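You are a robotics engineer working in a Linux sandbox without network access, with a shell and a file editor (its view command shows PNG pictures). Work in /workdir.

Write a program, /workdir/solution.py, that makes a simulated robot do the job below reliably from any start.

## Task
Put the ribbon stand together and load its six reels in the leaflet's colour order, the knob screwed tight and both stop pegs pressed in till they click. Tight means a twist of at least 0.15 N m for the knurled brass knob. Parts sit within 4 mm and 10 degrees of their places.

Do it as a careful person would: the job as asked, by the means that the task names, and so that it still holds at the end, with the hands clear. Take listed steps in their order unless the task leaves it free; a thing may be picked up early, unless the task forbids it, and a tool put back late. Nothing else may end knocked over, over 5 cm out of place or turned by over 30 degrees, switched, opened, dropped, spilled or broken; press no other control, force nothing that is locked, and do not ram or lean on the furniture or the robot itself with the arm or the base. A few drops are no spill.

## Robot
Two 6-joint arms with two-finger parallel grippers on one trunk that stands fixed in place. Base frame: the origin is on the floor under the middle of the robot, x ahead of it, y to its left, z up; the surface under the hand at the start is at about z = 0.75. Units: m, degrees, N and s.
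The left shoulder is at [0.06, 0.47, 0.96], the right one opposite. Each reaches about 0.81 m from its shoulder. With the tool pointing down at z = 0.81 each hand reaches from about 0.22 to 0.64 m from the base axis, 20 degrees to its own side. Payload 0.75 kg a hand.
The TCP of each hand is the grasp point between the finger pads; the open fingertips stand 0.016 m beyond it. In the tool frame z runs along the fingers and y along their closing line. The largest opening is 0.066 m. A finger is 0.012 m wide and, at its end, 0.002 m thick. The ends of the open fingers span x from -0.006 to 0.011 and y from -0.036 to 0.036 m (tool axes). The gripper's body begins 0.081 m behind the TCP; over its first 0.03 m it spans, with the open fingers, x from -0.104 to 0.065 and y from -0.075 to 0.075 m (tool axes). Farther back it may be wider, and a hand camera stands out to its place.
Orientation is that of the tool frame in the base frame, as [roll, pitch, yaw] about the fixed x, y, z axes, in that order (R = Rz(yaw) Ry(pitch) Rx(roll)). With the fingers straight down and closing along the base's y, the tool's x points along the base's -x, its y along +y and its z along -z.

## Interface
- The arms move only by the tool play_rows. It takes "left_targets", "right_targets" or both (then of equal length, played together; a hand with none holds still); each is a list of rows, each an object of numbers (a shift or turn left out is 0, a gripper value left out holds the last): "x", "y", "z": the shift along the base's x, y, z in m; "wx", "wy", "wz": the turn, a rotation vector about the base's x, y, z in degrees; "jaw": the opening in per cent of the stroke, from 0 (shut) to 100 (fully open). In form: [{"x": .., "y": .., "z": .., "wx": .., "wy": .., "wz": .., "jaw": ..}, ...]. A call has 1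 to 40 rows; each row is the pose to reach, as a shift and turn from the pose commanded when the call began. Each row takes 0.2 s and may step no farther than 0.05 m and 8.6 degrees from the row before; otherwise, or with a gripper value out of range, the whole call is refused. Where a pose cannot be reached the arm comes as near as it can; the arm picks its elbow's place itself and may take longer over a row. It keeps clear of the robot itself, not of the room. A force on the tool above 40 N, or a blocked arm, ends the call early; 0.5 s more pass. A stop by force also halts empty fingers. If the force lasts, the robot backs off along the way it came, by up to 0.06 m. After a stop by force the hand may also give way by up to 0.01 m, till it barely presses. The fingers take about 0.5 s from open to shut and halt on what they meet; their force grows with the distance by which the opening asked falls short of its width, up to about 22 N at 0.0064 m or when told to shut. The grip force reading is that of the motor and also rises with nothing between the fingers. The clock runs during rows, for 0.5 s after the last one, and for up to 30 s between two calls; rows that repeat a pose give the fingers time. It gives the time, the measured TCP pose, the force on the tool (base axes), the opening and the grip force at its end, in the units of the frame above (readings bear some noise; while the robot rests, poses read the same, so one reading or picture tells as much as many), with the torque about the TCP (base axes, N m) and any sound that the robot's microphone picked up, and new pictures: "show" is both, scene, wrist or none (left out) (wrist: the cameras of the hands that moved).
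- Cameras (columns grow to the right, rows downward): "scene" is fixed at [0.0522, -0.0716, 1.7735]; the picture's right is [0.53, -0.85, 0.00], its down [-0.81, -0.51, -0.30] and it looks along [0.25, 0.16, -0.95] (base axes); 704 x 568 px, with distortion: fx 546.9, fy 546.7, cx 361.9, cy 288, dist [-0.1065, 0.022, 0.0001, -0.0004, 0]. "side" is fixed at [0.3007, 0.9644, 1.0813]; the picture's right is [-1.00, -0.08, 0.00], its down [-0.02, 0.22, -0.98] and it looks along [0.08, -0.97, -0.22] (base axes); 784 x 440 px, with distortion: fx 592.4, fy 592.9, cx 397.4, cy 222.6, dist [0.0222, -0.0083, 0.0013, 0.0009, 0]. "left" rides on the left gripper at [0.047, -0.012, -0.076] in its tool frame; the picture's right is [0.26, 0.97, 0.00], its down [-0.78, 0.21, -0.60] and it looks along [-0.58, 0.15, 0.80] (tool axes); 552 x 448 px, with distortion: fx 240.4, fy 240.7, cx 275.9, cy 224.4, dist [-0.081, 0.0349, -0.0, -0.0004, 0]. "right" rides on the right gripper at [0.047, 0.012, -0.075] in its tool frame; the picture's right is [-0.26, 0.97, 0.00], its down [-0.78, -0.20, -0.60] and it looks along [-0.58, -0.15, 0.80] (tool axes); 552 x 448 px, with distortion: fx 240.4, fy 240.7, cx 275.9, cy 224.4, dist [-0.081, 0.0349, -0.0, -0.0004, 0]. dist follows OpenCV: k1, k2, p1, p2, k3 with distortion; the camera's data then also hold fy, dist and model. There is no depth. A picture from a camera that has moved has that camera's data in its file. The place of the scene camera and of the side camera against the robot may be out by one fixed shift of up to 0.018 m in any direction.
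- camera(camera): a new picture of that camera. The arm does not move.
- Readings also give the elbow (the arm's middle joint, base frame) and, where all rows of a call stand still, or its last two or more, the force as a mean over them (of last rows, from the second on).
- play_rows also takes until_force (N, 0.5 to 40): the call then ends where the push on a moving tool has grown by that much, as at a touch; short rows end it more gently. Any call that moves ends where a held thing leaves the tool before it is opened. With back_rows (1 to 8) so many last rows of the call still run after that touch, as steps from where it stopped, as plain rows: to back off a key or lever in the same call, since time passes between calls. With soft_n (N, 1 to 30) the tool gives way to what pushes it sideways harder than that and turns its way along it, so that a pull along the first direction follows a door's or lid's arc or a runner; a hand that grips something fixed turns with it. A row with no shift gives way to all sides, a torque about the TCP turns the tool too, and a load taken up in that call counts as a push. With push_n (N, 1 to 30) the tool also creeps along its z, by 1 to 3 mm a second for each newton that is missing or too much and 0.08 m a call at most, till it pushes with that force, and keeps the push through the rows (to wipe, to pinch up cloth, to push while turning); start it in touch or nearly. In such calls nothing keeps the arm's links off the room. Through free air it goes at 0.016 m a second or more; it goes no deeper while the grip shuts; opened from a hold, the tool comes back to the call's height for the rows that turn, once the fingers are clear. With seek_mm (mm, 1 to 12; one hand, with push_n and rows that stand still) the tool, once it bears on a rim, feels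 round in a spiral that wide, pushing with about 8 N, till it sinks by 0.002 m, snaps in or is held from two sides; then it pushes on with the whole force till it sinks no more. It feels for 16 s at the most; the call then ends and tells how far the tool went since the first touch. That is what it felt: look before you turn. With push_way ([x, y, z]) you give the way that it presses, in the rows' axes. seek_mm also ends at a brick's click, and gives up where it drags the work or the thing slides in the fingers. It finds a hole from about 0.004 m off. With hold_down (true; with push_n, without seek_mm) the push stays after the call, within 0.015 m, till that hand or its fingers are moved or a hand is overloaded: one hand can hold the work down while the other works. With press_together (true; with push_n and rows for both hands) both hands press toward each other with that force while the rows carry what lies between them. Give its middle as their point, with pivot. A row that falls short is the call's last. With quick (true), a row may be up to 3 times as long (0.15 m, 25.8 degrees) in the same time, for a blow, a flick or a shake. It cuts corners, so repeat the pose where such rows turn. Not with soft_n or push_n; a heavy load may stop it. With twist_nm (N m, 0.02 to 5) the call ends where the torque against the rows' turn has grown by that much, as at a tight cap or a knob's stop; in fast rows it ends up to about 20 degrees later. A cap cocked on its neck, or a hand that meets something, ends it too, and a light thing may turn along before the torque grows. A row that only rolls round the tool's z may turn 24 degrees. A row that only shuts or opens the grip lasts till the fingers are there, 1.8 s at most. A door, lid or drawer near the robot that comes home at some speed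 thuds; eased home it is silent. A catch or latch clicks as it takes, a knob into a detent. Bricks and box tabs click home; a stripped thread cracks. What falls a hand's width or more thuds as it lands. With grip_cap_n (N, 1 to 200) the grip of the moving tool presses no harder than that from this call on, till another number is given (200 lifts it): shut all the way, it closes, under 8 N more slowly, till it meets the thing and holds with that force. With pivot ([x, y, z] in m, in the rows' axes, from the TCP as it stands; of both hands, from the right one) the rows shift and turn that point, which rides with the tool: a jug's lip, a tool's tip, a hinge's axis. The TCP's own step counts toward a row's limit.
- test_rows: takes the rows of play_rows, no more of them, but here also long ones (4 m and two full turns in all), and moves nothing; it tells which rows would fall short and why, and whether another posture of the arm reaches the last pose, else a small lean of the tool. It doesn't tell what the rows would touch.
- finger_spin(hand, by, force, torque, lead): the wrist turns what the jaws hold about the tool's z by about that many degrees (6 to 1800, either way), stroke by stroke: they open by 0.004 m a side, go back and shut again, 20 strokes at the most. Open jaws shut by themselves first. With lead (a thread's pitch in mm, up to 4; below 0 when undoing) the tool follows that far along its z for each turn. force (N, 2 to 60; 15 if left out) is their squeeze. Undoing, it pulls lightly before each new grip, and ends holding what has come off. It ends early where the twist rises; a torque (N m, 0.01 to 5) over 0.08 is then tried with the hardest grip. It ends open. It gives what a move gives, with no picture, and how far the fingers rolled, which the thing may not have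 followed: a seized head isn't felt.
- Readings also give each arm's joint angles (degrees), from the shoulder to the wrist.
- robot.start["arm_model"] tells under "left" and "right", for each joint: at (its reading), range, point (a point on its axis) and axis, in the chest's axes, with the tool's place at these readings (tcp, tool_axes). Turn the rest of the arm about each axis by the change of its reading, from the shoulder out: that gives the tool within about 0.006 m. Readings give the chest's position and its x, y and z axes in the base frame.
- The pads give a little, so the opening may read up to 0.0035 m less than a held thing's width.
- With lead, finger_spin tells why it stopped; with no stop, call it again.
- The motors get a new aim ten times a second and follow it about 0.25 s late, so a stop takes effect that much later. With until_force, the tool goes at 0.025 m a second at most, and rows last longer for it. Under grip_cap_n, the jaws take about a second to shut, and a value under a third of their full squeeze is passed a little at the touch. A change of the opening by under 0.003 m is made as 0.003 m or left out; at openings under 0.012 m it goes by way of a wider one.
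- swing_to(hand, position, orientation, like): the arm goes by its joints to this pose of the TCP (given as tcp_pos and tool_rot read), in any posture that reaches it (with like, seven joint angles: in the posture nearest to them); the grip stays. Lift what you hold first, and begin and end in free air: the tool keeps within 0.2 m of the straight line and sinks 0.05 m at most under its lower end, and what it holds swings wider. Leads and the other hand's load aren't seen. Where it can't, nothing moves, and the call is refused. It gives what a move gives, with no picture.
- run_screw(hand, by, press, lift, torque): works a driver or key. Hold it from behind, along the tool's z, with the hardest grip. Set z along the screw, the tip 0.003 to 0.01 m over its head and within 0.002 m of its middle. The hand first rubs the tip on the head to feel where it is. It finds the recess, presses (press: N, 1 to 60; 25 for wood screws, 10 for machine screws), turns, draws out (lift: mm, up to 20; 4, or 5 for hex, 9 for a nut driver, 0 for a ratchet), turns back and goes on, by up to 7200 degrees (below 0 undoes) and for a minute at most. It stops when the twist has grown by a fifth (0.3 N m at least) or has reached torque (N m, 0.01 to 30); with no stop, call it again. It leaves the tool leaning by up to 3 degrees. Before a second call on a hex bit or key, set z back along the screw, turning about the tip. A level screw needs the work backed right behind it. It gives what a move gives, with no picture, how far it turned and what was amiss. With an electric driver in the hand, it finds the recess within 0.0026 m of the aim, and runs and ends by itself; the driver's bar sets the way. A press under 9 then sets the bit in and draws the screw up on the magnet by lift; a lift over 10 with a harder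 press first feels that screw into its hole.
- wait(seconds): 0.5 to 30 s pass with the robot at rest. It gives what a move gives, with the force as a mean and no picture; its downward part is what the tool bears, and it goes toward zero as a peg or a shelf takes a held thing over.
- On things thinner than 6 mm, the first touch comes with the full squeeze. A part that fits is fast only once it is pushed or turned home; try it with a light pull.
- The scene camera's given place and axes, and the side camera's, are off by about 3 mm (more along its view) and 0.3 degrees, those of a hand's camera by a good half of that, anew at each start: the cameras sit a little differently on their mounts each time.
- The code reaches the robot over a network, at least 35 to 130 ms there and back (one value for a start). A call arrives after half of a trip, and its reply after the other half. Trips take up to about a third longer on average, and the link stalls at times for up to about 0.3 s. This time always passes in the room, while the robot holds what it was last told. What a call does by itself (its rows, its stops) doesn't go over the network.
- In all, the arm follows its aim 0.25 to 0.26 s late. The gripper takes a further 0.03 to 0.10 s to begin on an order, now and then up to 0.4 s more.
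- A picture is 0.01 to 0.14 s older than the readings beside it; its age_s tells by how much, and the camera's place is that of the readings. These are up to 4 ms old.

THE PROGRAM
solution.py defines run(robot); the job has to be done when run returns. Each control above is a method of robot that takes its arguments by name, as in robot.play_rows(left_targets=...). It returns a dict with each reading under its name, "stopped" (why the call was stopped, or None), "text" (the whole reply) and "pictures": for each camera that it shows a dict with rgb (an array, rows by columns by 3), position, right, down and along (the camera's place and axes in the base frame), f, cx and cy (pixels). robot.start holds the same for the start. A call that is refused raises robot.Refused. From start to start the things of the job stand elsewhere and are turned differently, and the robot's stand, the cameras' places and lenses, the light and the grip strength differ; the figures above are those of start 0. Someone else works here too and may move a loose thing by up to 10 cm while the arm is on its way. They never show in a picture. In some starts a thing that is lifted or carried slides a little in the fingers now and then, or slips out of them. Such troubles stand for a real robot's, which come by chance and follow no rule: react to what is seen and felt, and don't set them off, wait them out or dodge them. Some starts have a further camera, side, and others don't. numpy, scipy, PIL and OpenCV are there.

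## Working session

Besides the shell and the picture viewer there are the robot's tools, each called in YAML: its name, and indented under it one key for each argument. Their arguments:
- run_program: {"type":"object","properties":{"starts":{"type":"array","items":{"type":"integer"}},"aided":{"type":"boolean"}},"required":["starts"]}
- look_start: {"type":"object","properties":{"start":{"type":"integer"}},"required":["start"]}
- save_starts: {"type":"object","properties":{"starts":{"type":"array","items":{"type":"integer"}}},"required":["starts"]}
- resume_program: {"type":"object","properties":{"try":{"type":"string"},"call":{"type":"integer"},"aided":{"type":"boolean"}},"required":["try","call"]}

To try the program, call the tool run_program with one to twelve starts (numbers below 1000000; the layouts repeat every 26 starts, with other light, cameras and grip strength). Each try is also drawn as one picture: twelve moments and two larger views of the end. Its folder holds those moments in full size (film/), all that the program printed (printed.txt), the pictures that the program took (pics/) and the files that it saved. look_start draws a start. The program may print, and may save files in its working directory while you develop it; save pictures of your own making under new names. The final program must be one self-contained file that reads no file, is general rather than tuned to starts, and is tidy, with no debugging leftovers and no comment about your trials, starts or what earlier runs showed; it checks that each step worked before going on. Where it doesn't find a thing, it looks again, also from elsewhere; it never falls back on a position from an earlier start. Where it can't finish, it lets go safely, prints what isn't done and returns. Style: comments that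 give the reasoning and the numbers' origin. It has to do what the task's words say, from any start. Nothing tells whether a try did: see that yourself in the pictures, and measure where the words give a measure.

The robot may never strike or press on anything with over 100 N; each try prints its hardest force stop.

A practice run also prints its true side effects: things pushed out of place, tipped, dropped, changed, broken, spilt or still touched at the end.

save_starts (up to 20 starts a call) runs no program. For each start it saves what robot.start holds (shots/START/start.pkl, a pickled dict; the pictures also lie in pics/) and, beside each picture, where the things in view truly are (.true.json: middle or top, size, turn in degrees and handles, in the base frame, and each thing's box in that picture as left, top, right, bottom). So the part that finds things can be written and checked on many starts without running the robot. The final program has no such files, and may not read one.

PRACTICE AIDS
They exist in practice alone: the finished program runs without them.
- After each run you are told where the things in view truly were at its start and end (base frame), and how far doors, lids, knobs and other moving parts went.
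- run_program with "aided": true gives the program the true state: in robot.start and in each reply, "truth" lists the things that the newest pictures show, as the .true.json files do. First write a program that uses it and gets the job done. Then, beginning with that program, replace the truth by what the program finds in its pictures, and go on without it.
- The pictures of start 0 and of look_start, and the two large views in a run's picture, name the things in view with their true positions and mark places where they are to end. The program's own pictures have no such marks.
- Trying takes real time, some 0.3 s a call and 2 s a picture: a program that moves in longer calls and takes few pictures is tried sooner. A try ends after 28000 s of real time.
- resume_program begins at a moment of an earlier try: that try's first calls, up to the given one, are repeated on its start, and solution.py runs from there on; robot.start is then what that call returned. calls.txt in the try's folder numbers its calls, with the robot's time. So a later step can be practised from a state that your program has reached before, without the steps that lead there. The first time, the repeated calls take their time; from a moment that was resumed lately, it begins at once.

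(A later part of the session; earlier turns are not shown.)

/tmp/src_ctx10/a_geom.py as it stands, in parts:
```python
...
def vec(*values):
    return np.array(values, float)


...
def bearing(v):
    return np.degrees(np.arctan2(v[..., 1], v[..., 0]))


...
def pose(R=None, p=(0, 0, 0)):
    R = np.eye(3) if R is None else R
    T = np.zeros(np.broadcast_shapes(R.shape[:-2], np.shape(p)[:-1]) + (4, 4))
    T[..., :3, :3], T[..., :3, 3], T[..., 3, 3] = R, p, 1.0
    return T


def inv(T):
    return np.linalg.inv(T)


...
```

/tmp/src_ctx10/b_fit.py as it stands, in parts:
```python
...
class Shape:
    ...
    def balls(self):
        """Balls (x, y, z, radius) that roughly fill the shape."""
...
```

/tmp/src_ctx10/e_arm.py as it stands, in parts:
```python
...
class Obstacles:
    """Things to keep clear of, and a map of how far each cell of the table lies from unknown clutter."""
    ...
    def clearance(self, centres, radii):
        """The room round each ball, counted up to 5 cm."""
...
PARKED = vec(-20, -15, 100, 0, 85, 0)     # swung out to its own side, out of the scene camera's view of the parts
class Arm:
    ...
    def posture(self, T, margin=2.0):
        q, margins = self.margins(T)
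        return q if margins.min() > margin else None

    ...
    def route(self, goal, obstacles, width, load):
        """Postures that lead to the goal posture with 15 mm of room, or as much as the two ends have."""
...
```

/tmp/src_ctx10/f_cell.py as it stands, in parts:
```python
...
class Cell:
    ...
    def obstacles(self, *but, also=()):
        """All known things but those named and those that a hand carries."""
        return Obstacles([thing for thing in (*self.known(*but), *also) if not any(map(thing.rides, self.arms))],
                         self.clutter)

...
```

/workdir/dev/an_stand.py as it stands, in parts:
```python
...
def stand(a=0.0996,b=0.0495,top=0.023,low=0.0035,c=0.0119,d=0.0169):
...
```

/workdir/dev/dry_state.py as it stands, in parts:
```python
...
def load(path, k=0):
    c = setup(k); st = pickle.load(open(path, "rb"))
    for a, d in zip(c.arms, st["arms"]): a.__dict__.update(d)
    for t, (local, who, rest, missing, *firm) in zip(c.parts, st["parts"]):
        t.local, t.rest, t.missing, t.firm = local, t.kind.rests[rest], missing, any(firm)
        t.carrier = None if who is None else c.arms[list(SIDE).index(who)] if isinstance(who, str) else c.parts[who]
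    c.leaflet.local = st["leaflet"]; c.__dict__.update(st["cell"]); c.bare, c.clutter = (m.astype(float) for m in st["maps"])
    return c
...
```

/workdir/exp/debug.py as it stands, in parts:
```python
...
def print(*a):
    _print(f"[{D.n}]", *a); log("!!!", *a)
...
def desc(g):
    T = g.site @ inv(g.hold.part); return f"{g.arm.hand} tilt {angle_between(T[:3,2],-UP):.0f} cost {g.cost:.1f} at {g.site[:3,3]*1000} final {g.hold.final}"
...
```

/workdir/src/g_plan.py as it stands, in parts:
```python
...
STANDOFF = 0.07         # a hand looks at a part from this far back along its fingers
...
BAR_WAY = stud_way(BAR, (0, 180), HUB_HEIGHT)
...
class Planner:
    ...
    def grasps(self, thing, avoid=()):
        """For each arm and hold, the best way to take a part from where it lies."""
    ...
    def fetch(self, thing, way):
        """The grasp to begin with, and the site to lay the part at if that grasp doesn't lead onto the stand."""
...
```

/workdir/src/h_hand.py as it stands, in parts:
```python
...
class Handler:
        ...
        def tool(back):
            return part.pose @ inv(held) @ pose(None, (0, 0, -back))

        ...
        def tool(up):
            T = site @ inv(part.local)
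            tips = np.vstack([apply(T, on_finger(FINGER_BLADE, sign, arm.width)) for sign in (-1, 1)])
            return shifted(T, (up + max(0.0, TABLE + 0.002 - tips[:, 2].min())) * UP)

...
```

View /workdir/v/a.png

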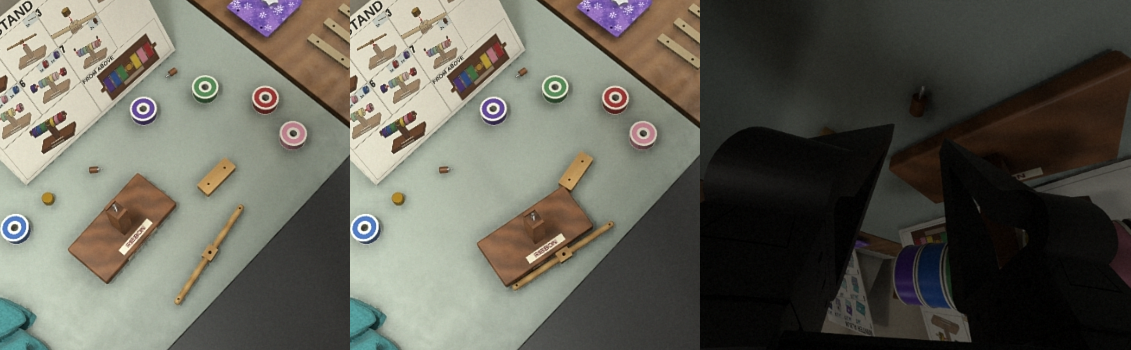

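```bash
cd /workdir/dev; cat > dbg2.py <<'E'
from dry_state import *
c = load('../runs/043_start56/ov/state_0074.pkl'); arm = c.arms[0]; p = Planner(c)
print("stopped at", arm.pose[:3,3]*1000, arm.q, "stand", c.stand.pose[:3,3]*1000)
_, g, site = p.fetch(c.bar, BAR_WAY); print(desc(g))
for g in p.grasps(c.bar)[:2]:
    T = g.site @ inv(g.hold.part) @ pose(None, (0, 0, -STANDOFF)); goal = arm.posture(T); arm.q = PARKED.copy()
    cs = arm.route(goal, c.obstacles(), 0.066, np.zeros((0, 4))); print(np.array(cs))
    for a, b in zip(cs, cs[1:]):
        for s in np.linspace(0, 1, 12):
            q = a + (b - a) * s; ce, r = arm.balls(q, 0.04); cl = Obstacles([c.stand], None).clearance(ce, r)
            print((arm.tool(q)[:3, 3] * 1000).round(), round(cl.min() * 1000), cl.argmin(), end=" | ")
    print()
E
python3 dbg2.py
```

```text
stopped at [299.89  48.91 882.55] [ 62.27  28.06  85.1   -4.7   62.65 -12.18] stand [412.17 123.08 750.  ]
lt0
[[-20.   -15.   100.     0.    85.     0.  ]
 [-20.   -23.   100.     0.    93.     0.  ]
 [ 67.41  41.71  69.42  -4.23  80.98 169.34]]
[ 354.  576. 1096.] 50 0 | [ 350.  575. 1100.] 50 0 | [ 346.  573. 1103.] 50 0 | [ 342.  571. 1106.] 50 0 | [ 338.  570. 1110.] 50 0 | [ 334.  568. 1113.] 50 0 | [ 330.  567. 1116.] 50 0 | [ 325.  565. 1119.] 50 0 | [ 321.  564. 1122.] 50 0 | [ 317.  562. 1125.] 50 0 | [ 313.  560. 1128.] 50 0 | [ 308.  559. 1131.] 50 0 | [ 308.  559. 1131.] 50 0 | [ 344.  531. 1119.] 50 0 | [ 377.  495. 1104.] 50 0 | [ 403.  450. 1086.] 50 0 | [ 422.  400. 1065.] 50 0 | [ 431.  344. 1041.] 50 0 | [ 430.  286. 1014.] 50 0 | [417. 226. 984.] 50 0 | [393. 169. 952.] 50 0 | [358. 116. 918.] 31 0 | [313.  69. 882.] 50 0 | [260.  31. 844.] 50 0 | 
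[[-20.   -15.   100.     0.    85.     0.  ]
 [-20.   -23.   100.     0.    93.     0.  ]
 [ 65.71  30.71  88.55  -1.44  61.16 166.91]]
[ 354.  576. 1096.] 50 0 | [ 350.  575. 1100.] 50 0 | [ 346.  573. 1103.] 50 0 | [ 342.  571. 1106.] 50 0 | [ 338.  570. 1110.] 50 0 | [ 334.  568. 1113.] 50 0 | [ 330.  567. 1116.] 50 0 | [ 325.  565. 1119.] 50 0 | [ 321.  564. 1122.] 50 0 | [ 317.  562. 1125.] 50 0 | [ 313.  560. 1128.] 50 0 | [ 308.  559. 1131.] 50 0 | [ 308.  559. 1131.] 50 0 | [ 344.  531. 1115.] 50 0 | [ 374.  494. 1097.] 50 0 | [ 399.  451. 1077.] 50 0 | [ 415.  401. 1054.] 50 0 | [ 423.  348. 1029.] 50 0 | [ 420.  292. 1002.] 50 0 | [407. 235. 974.] 50 0 | [384. 181. 943.] 50 0 | [350. 130. 911.] 33 0 | [308.  85. 878.] 50 0 | [257.  49. 844.] 50 0 | 
```

```bash
cd /workdir/dev; cat > dbg2.py <<'E'
from dry_state import *
c = load('../runs/043_start56/ov/state_0074.pkl'); arm = c.arms[0]; p = Planner(c)
_, g, site = p.fetch(c.bar, BAR_WAY); print(desc(g), g.cost, bearing(g.site[:3,0]), bearing(c.bar.pose[:3,0]))
T = c.bar.pose @ inv(g.hold.part) @ pose(None, (0, 0, -STANDOFF)); goal = arm.posture(T); arm.q = vec(-19.9,-15.2,100.2,-0.1,85.1,0); arm.width=0.06
cs = arm.route(goal, c.obstacles(), 0.06, np.zeros((0, 4))); print(np.array(cs))
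for a, b in zip(cs[1:], cs[2:]):
    for s in np.linspace(0, 1, 14):
        q = a + (b - a) * s; ce, r = arm.balls(q, 0.04); cl = Obstacles([c.stand], None).clearance(ce, r)
        print((arm.tool(q)[:3, 3] * 1000).round(), round(cl.min() * 1000), cl.argmin(), end=" | ")
    print()
E
python3 dbg2.py; ls ../runs/043_start56/film; grep -n "def forward" -B12 -A16 ../src/a_geom.py | grep -n "JOINT"
```

```text
lt0 0.546946670569206 -80.04490726908645 -80.04490726908645
[[-19.9  -15.2  100.2   -0.1   85.1    0.  ]
 [ 65.96  32.03  86.22  -1.44  62.18 -12.83]]
00_0s.png
01_19s.png
02_39s.png
03_55s.png
04_103s.png
05_120s.png
06_140s.png
07_166s.png
08_189s.png
09_194s.png
10_203s.png
11_208s.png
5:123-JOINT_LOW = vec(-175, -104, 2, -175, -105, -175)
6:124-JOINT_HIGH = vec(175, 70, 178, 175, 126, 175)
```

```bash
cd /workdir; wc -l src/*.py; cat dev/build.sh; ls dev exp
```

```text
   158 src/a_geom.py
   373 src/b_fit.py
   242 src/c_parts.py
   201 src/d_find.py
   397 src/e_arm.py
   286 src/f_cell.py
   207 src/g_plan.py
   174 src/h_hand.py
   431 src/i_job.py
    17 src/z_main.py
  2486 total
#!/bin/bash
cd /workdir
cat src/[a-z]_*.py "$@" > solution.py
python3 -m py_compile solution.py && wc -l solution.py
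dev:
a_e3.py
a_e3b.py
a_e4.py
a_tmp.py
an_grp.py
an_k.py
an_knob.py
an_lift.py
an_lift2.py
an_lift3.py
an_pegraw.py
an_stand.py
an_stiff.py
an_z.py
build.sh
c_fing.py
c_parts.py
c_stand.py
crops.py
data.py
dbg1.py
dbg2.py
dry.py
dry_slide.py
dry_state.py
ed.py
ends.sh
layouts.py
lg.sh
lib.py
mont.py
peglog.sh
shots.py
show.py
st.sh
sub.py
t_c.py
t_cal.py
t_f.py
t_f2.py
t_kin.py
t_leaf.py
t_leaf2.py
t_m.py
t_m2.py
t_p.py
t_scene.py
t_stand.py
t_tone.py

exp:
common.py
debug.py
e1.py
e10.py
e11.py
e12.py
e13.py
e14.py
e15.py
e16.py
e17.py
e18.py
e19.py
e2.py
e20.py
e3.py
e4.py
e5.py
e6.py
e7.py
e8.py
e9.py
k1.py
lab.py
p1.py
p2.py
p3.py
p4.py
s1.py
```

```bash
cd /workdir; cat src/i_job.py
```

```text
# ---------------------------------------------------------------------------
# The job, in the leaflet's steps. Each step may be begun again after trouble.
# ---------------------------------------------------------------------------
Step = namedtuple("Step", "name way work")
PUSHING_TIP = vec(0.0094, 0, 0.016)     # the fingertips' edge that leads when the tilted hand pushes a reel
PRESSING_TIP = vec(-0.0004, 0, 0.016)   # and their other edge, which is then the lowest
REEL_SAG = BORE_RADIUS - ROD_RADIUS     # a reel hangs on the bar
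KNOB_HOLD = KNOB.rests[0].holds[0].part
# The knob's middle when 4 mm of the stud are inside it and its thread begins, and when it bears on the hub.
KNOB_PERCHED, KNOB_SEATED = STUD_TOP - 0.004 + KNOB_HEIGHT / 2, SEAT + HUB_HEIGHT + KNOB_HEIGHT / 2
KNOB_PITCH = 0.001
# A hole takes up a miss of about 1.5 mm, so a pin that misses is tried again that far to each side.
HOPS = [0.0015 * vec(x, y, 0) for x, y in ((0, 0), (1, 0), (-1, 0), (0, 1), (0, -1), (2, 0), (-2, 0),
                                          (1, 1), (-1, -1), (1, -1), (-1, 1))]
TIGHT = 0.23        # N m: the 0.15 that the task asks, 0.06 for the wrist's own friction, and some to spare


class Job(Handler):
    dither = np.zeros(3)        # each retry aims 1 mm to another side, in case the pictures have a steady error

    def steps(self):
        order = self.cell.order
        steps = [Step("cross bar", BAR_WAY, self.fit_bar), Step("knob", KNOB_WAY, self.fit_knob)]
        for (k, place), end in product(enumerate(REEL_PLACES), (-1, 1)):
            reel = self.cell.reels[order[3 + k] if end > 0 else order[2 - k]]
            steps.append(Step(reel.name, reel_way(end, place), partial(self.load_reel, reel, end, place)))
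        return steps + [Step(f"{name} stop peg", peg_way(end), partial(self.fit_peg, end))
                        for name, end in (("first", -1), ("second", 1))]

    def sight(self, arm, reach, pivot):
        """Measure the held part and the stand in one picture, so that the arm's own error drops out."""
        cell, picture = self.cell, arm.look()
        if cell.held(arm) and not cell.measure_hold(arm, picture):
            cell.held(arm).askew = True
            raise Trouble(f"the {cell.held(arm).name} can't be made out in the fingers")
        cell.watch(picture, cell.stand, reach, pivot)
        return picture

    def sight_end(self, arm, reach, end):
        """Like sight, and then go by the bar's end itself, which is nearer and what matters."""
        cell, bar, point = self.cell, self.cell.bar, vec(end * PEG_HOLE, 0, 0)
        picture = self.sight(arm, reach, point + BAR_AXIS * UP)
        fit = fit_part(picture, bar.shape, bar.pose, vec(0.1, 0.1, 0.3, 0.0015, 0.0015, 0.001),
                       bodies=[(thing.shape, thing.pose) for thing in cell.known(bar)], axes=bar.pose[:3, :3])
        if fit.share > bar.kind.share:
            cell.stand.put(shifted(cell.stand.pose, apply(fit.pose, point) - apply(bar.pose, point)))
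        return picture

    def seen_on_stand(self, picture, part, guesses, spread):
        """Where the picture shows a part that sits on the stand, in the stand's axes."""
        stand = self.cell.stand
        fit = fit_thing(picture, part, guesses, spread, 0.0, self.cell.known(part), stand.pose[:3, :3])
        if fit.share < part.kind.share:
            raise Trouble(f"the {part.name} can't be made out on the stand")
        return inv(stand.pose) @ fit.pose

    def best_hand(self, way):
        """The arm and the turn for going back to a part that is on the stand already."""
        options = [(*self.planner.best_turn(arm, way, way.kind.rests[0].holds[0].part), arm) for arm in self.cell.arms]
        _, end, arm = min(options, key=lambda option: option[0])
        return arm, end[:3, :3]

    def feel_in(self, arm, mouth, tip, beside):
        """Lower the held part's point `tip` 3 mm past the pose `mouth`, where a pin meets its hole.

        The part's distance from the camera is uncertain by 4 mm; a touch `beside` the mouth settles it.
        Gives a function that tells the tip's height over the mouth.
        """
        part = self.cell.held(arm)

        def tool(shift):
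            return mouth @ pose(None, shift - tip) @ inv(part.local)

        def height():
            return (apply(part.pose, tip) - mouth[:3, 3])[2]

        # A picture can't tell well how a touch has tilted the part, so it gets one round for each grip.
        part.askew = True
        if not arm.feel(shifted(tool(0.007 * UP), beside), apply(part.local, tip), 0.012):
            raise Trouble(f"the {part.name} does not meet the stand")
        sight_line = apply(part.pose, tip) - (arm.pose @ arm.mount)[:3, 3]
        part.put(shifted(part.pose, -height() / sight_line[2] * sight_line), arm)
        for shift in HOPS:
            arm.glide(shifted(arm.pose, (0.004 - height()) * UP), 0.003)
            arm.feel(tool(shift + 0.002 * UP), apply(part.local, tip), 0.006)
            # A hole may be snug: 6 N take a peg's pin only 2 to 5 mm in, but beside the hole they take it nowhere.
            for force in (6, 6, 9, 9):
                if height() < -0.003 or arm.press(apply(part.local, tip), force)[2] > -0.0005 and height() > -0.0015:
                    break
            if height() < -0.003:
                return height
        raise Trouble(f"the {part.name} does not go on")

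    # -- Bar and knob -------------------------------------------------------
    def onto_stud(self, arm, turn, thickness):
        """Look at the stud from either side of the held part, and feel the part's hole onto it."""
        cell, stand, part = self.cell, self.cell.stand, self.cell.held(arm)
        top, underside = STUD_TOP * UP, -thickness / 2 * UP

        def tool(aside, up):
            return stand.pose @ pose(turn, top) @ pose(None, (0, aside, up) - underside) @ inv(part.local)

        cell.move(arm, tool(0, 0.03))
        arm.way_out = arm.pose
        self.sight(arm, 0.02, top)
        peeks = []
        for aside in (PEEK, -PEEK):
            arm.glide(tool(aside, 0.012))
            self.sight(arm, 0.004, top)
            peeks.append(stand.pose)
        stand.put(between(*peeks, 0.5))
        arm.way_out = tool(0, 0.03)
        mouth = stand.pose @ pose(turn, top)
        return self.feel_in(arm, mouth, underside, -0.007 * mouth[:3, 1])

    def fit_bar(self):
        cell, bar = self.cell, self.cell.bar
        if bar.carrier is cell.stand:
            return
        arm, turn = self.fetch(bar, BAR_WAY)
        height = self.onto_stud(arm, turn, HUB_HEIGHT)
        # Let go any higher, the bar cocks on the stud; so it is pressed onto its seat, and wiggled in between the cheeks.
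        arm.glide(shifted(arm.pose, (SEAT - STUD_TOP - height()) * UP), 0.003)
        for force, wiggle in ((6, 0), (6, 0), (9, 2), (9, -4), (12, 2), (15, 0), (15, 0)):
            arm.press(bar.local[:3, 3], force, arm.posture(turned(arm.pose, rot_z(wiggle), bar.local[:3, 3])))
            if height() < SEAT - STUD_TOP + 0.002:
                break
        arm.relax()
        self.sight(arm, 0.004, STUD_TOP * UP)
        # From above, heights read up to 4 mm too large; on top of the cheeks the bar would be 6 mm higher still.
        x, y, z = (inv(cell.stand.pose) @ bar.pose)[:3, 3]
        if math.hypot(x, y) > 0.003 or z > BAR_AXIS + 0.0055:
            raise Trouble("the cross bar does not reach its seat")
        bar.put(cell.stand.pose @ pose(None, BAR_AXIS * UP), cell.stand)
        self.let_go(arm, BAR.opening, arm.way_out)

    def fit_knob(self):
        cell, stand, knob = self.cell, self.cell.stand, self.cell.knob
        if knob.carrier is stand:
            arm, turn = self.best_hand(KNOB_WAY)
            cell.move(arm, stand.pose @ pose(turn, (STUD_TOP + 0.04) * UP) @ inv(KNOB_HOLD), KNOB.opening)
            arm.way_out = arm.pose
            self.sight(arm, 0.02, STUD_TOP * UP)
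        else:
            arm, turn = self.fetch(knob, KNOB_WAY)
            self.onto_stud(arm, turn, KNOB_HEIGHT)
            arm.relax()
            knob.put(stand.pose @ pose(None, KNOB_PERCHED * UP), stand)
            self.wind(arm)
        if not knob.firm:
            self.screw_knob(arm)
        self.let_go(arm, KNOB.opening, arm.way_out)
        # The bar had 2.5 degrees of play between the cheeks; now it is fast.
        picture = self.sight(arm, 0.01, STUD_TOP * UP)
        bar = self.seen_on_stand(picture, cell.bar, [cell.bar.pose], vec(0.2, 0.2, 2.0, 0.002, 0.002, 0.002))
        cell.bar.put(stand.pose @ pose(rot_z(bearing(bar[:3, 0])), BAR_AXIS * UP), stand)
        cell.bar.firm = True

    def screw_knob(self, arm):
        """A fingertip that catches on the hub could feign the stop, so two more grips must find the knob tight."""
        knob, stops = self.cell.knob, 0
        for _ in range(18):
            self.regrip(arm)
            stops = stops + 1 if (self.tighten if stops else self.wind)(arm) else 0
            if stops == 3:
                knob.local, knob.firm = pose(None, KNOB_SEATED * UP), True
                return
        raise Trouble("the knob does not come tight")

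    def regrip(self, arm):
        """Open, roll the wrist back to the start of its range, and shut again with the knob in the middle of the pads."""
        knob = self.cell.knob
        arm.set_jaw(KNOB.opening)
        arm.roll(165 * SIDE[arm.hand] - arm.aim[5], 20)
        for _ in range(2):
            self.sight(arm, 0.01, STUD_TOP * UP)
            R = frame(-UP, arm.pose[:3, 0])
            T = pose(R, knob.pose[:3, 3] - R @ KNOB_HOLD[:3, 3])
            far = gap(arm.pose, T)[0] > 0.006
            arm.settle(T, within=0.001, tries=3)
            if not far:
                break
        arm.way_out = shifted(arm.pose, 0.04 * UP)
        arm.set_jaw(0.0)
        self.cell.check_grip(arm, knob)

    def wind(self, arm):
        """Turn the knob clockwise through the wrist's whole range; tells whether it has met the hub.

        The hand goes round the knob's axis, which lies 4 mm off its own, and bears down a little, or the stand would walk.
        """
        knob, T, before, stopped = self.cell.knob, arm.pose, arm.q[5], False
        middle = (inv(T) @ knob.pose)[:3, 3] * (1, 0, 1)
        postures = [arm.posture(T @ turned(pose(None, KNOB_PITCH * turn / 360 * UP), rot_z(turn), middle))
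                    for turn in np.arange(7.0, 163.0 + SIDE[arm.hand] * before, 7.0)]
        postures = [q for q in postures if q is not None]
        while postures and not stopped:
            stopped = arm.play(arm.aims(postures[:23]), twist_nm=0.1, push_n=5)["stopped"]
            postures = postures[23:]
            self.cell.check_grip(arm, knob)
        arm.relax()
        knob.local = pose(None, max(KNOB_SEATED, knob.local[2, 3] - KNOB_PITCH * abs(arm.q[5] - before) / 360) * UP)
        return bool(stopped)

    def tighten(self, arm):
        """Turn on by 4 degrees at a time; tells whether the knob stands the twist that is asked.

        A stop on twist would turn the wrist back a little, and the knob with it. 8 N straight down
        keep the stand from turning, and the pads slip before anything can be harmed.
        """
        middle, firm = (inv(arm.pose) @ self.cell.knob.pose)[:3, 3] * (1, 0, 1), 0
        for _ in range(10):
            arm.press(middle, 8, arm.posture(arm.pose @ turned(np.eye(4), rot_z(4), middle)))
            firm += arm.torque[2] > TIGHT
            if firm == 2:
                break
        arm.relax()
        self.cell.check_grip(arm, self.cell.knob)
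        return firm > 0

    # -- Reels --------------------------------------------------------------
    def load_reel(self, reel, end, place):
        bar, way = self.cell.bar, reel_way(end, place)
        if reel.carrier is bar:
            held = REEL.rests[0].holds[0].part
            arm, turn = self.best_hand(way)
        else:
            arm, turn = self.fetch(reel, way)
            self.thread_reel(arm, turn, end)
            held = reel.local
            reel.put(bar.pose @ pose(turn, (0, 0, -REEL_SAG) + (inv(bar.pose) @ reel.pose)[:3, 3] * (1, 0, 0)), bar)
            arm.set_jaw(REEL.opening)
        self.push_reel(arm, reel, turn @ held[:3, :3].T, end, place)
        reel.firm = True

    def advance(self, arm, T):
        """Go slowly to T; a hand that falls short by 4 mm has met something."""
        way = unit(T[:3, 3] - arm.pose[:3, 3])
        arm.glide(T, 0.003)
        if (T[:3, 3] - arm.pose[:3, 3]) @ way > 0.004:
            raise Trouble(f"the {self.cell.held(arm).name} does not go on")

    def thread_reel(self, arm, turn, end):
        """The bar's chamfer takes up 2.8 mm. The reel goes on till its outer face is 11 mm past the bar's end."""
        cell, reel, tip = self.cell, self.cell.held(arm), vec(end * BAR_END, 0, BAR_AXIS)

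        def tool(x, aside=np.zeros(3)):
            return cell.bar.pose @ pose(turn, (end * x, 0, 0) + turn @ aside) @ inv(reel.local)

        cell.move(arm, tool(0.16))
        arm.way_out = arm.pose
        self.sight(arm, 0.02, tip)
        for _ in range(3):
            arm.settle(tool(0.132, self.dither), reel.local[:3, 3], -end * cell.bar.pose[:3, 0], within=0.0007, tries=3)
            self.sight(arm, 0.004, tip)
            if norm((inv(tool(0.132, self.dither) @ reel.local) @ reel.pose)[:2, 3]) < 0.0012:
                break
        self.advance(arm, tool(0.112, self.dither))
        self.advance(arm, tool(0.090))
        self.sight(arm, 0.004, tip)
        if norm((inv(cell.bar.pose) @ reel.pose)[:3, 3] - (end * 0.090, 0, 0)) > 0.005:
            raise Trouble(f"the {reel.name} does not go onto the bar")
        arm.relax()

    def push_reel(self, arm, reel, turn, end, place):
        """With the fingertips astride the bar, push the reel to its place; it can't be drawn back, so in stages."""
        cell, bar = self.cell, self.cell.bar
        along = end * bar.pose[:3, 0]

        def tool(x):
            """The hand that touches a reel whose middle is at x."""
            return bar.pose @ pose(turn, (end * (x + REEL_WIDTH / 2), 0, 0) - turn @ PUSHING_TIP)

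        def put(x):
            reel.local = pose(reel.local[:3, :3], (end * x, 0, -REEL_SAG))

        def measure():
            picture = self.sight(arm, 0.006, vec(end * place, 0, BAR_AXIS))
            guesses = [shifted(reel.pose, shift * along) for shift in (0.0, -0.004, 0.004, 0.008)]
            x = end * self.seen_on_stand(picture, reel, guesses, vec(2, 2, 2, 0.005, 0.0015, 0.0015))[0, 3]
            put(x)
            return x

        if arm.way_out is None:
            cell.move(arm, tool(0.125), 0.024)
            self.sight(arm, 0.02, vec(end * BAR_END, 0, BAR_AXIS))
        arm.way_out = tool(0.125)
        arm.glide(tool(end * reel.local[0, 3] + 0.015))
        arm.set_jaw(0.024)
        x = measure()
        if x > place + 0.002:
            goal = min(x - 0.001, place + 0.006)
            arm.glide(tool(goal), 0.004)
            put(goal)
            x = measure()
        # Once the fingertips touch the reel, it goes as far as they do.
        for _ in range(4):
            if x > place + 0.0015:
                arm.glide(shifted(arm.pose, (place + 0.0005 - x) * along), 0.002)
                put(place + 0.0005)
                x = measure()
        arm.withdraw()
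        if x > place + 0.003:
            raise Trouble(f"the {reel.name} stops {1000 * (x - place):.0f} mm short of its place")

    # -- Pegs ---------------------------------------------------------------
    def fit_peg(self, end):
        cell, way = self.cell, peg_way(end)
        peg = next((peg for peg in cell.pegs if peg.carrier is cell.bar and end * peg.local[0, 3] > 0), None)
        if peg is None:
            peg = min((peg for peg in cell.pegs if peg.carrier is not cell.bar),
                      key=lambda peg: -np.inf if peg.carrier else self.planner.fetch(peg, way)[0] if peg.known else np.inf)
            self.start_peg(*self.fetch(peg, way), end)
        if not peg.firm:
            self.press_peg(peg, end)
        peg.put(cell.bar.pose @ pose(peg.local[:3, :3], (end * PEG_HOLE, 0, ROD_RADIUS + PEG_HEAD / 2)), cell.bar)

    def start_peg(self, arm, turn, end):
        """Feel the pin into its hole, and press it as hard as the pads bear."""
        cell, bar, peg = self.cell, self.cell.bar, self.cell.held(arm)
        hole = vec(end * PEG_HOLE, 0, ROD_RADIUS)

        def tool(out, up):
            return bar.pose @ pose(turn, hole + (end * out, 0, up) - PEG_TIP) @ inv(peg.local)

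        cell.move(arm, tool(0.02, 0.015))
        arm.way_out = arm.pose
        self.sight_end(arm, 0.02, end)
        arm.settle(tool(0, 0.008), apply(peg.local, PEG_TIP), tries=2)
        arm.way_out = tool(0, 0.015)
        self.sight_end(arm, 0.004, end)
        height = self.feel_in(arm, bar.pose @ pose(turn, hole), PEG_TIP, 0.0045 * end * bar.pose[:3, 0])
        peg.firm = self.press_home(arm, apply(peg.local, PEG_TIP), PEG_PIN + height(), 22)
        if not peg.firm:
            # The hand also sinks when the pin slides off the bar, or the peg slides up between the pads.
            cell.check_grip(arm)
            picture = arm.look()
            fit = fit_thing(picture.showing(picture.rgb), peg, [shifted(peg.pose, slide * UP) for slide in (0.0, 0.003, 0.006)],
                            vec(0.1, 0.1, 0.1, 0.001, 0.001, 0.003), 0.0, cell.known(peg))
            peg.put(fit.pose, arm)
            if height() > -0.004 or norm((apply(inv(bar.pose) @ peg.pose, PEG_TIP) - hole)[:2]) > 0.004:
                raise Trouble("the stop peg has missed its hole")
        way_out = tool(0.03, 0.01)
        peg.put(bar.pose @ pose(turn, hole + max(height(), -PEG_PIN) * UP - PEG_TIP), bar)
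        self.let_go(arm, PEG.opening, way_out)

    def press_home(self, arm, tip, depth, most):
        """Press ever harder till it clicks, and tell whether it did. Going deeper than `depth` or sideways is a slip."""
        clicks, gone, force = self.cell.clicks, np.zeros(3), 8
        while self.cell.clicks == clicks and force <= most and norm(gone[:2]) < 0.0035 and -gone[2] < depth + 0.003:
            step = arm.press(tip, force)
            gone += step
            force += 3 * (step[2] > -0.0007)
        arm.relax()
        return self.cell.clicks > clicks

    def press_peg(self, peg, end):
        """Press on the head with the shut fingertips, which can push harder than the pads hold."""
        cell, bar = self.cell, self.cell.bar
        arm, turn = self.best_hand(peg_way(end))
        turn = turn @ PEG.rests[0].holds[1].part[:3, :3].T

        def tool(up):
            return bar.pose @ pose(turn, (end * PEG_HOLE, 0, ROD_RADIUS + PEG_HEAD + up) - turn @ PRESSING_TIP)

        cell.move(arm, tool(0.03), 0.0)
        arm.way_out = arm.pose
        self.sight_end(arm, 0.02, end)
        if not arm.feel(tool(PEG_PIN), PRESSING_TIP, PEG_PIN + 0.004):
            peg.lose()
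            raise Trouble("the stop peg is not in its hole")
        # From 30 N on the stand might tip.
        peg.firm = self.press_home(arm, PRESSING_TIP, arm.pose[2, 3] - tool(-0.002)[2, 3], 26)
        arm.withdraw()
        if not peg.firm:
            raise Trouble("the stop peg does not click")

    # -- Going through the steps --------------------------------------------
    def recover(self):
        """Take the hands back into free air; fingers that shouldn't hold anything open first."""
        for arm in self.cell.arms:
            if self.cell.held(arm):
                with suppress(Trouble):
                    self.cell.check_grip(arm)
            with suppress(Trouble):
                if arm.way_out is not None:
                    arm.relax()
                    if not self.cell.held(arm):
                        arm.set_jaw(arm.width + 0.012)
                    arm.withdraw()

    def attempt(self, name, work, tries=7):
        for retry in range(tries):
            self.dither = 0.001 * heading(137.5 * retry) * (retry > 1)
            try:
                return work()
            except Trouble as trouble:
                print(f"{name}: {trouble}")
                self.recover()
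        raise Trouble(f"gave up at: {name}")

    def prepare(self, steps):
        """Look at the table afresh and see that the stand stands well for the steps that are left."""
        cell = self.cell
        cell.survey()
        cell.require(cell.stand)
        ways, bare = [step.way for step in steps], cell.bar.carrier is not cell.stand
        awkward = self.planner.work_costs(cell.stand.pose[None], ways if bare else ways[:1])[0] > (4.0 if bare else 20.0)
        for arm in cell.arms:
            part = cell.held(arm)
            if part and (awkward or part.kind is not steps[0].way.kind or part.kind is REEL and part.name != steps[0].name):
                self.set_down(arm)
                cell.survey()
        if awkward:
            self.place_stand([way for way in ways if way.kind in (BAR, KNOB)] + END_WAYS, 4.0)
        if bare and not any(map(cell.held, cell.arms)):
            self.clear_round_stand()

    def do(self, steps):
        self.prepare(steps)
        steps[0].work()

    def finish(self):
        """Lay down whatever a hand still holds, and take the hands clear."""
        for arm in self.cell.arms:
            if self.cell.held(arm):
                self.attempt("letting go", partial(self.set_down, arm), 3)
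        for arm in self.cell.arms:
            self.attempt("parking", partial(self.cell.park, arm), 3)
```

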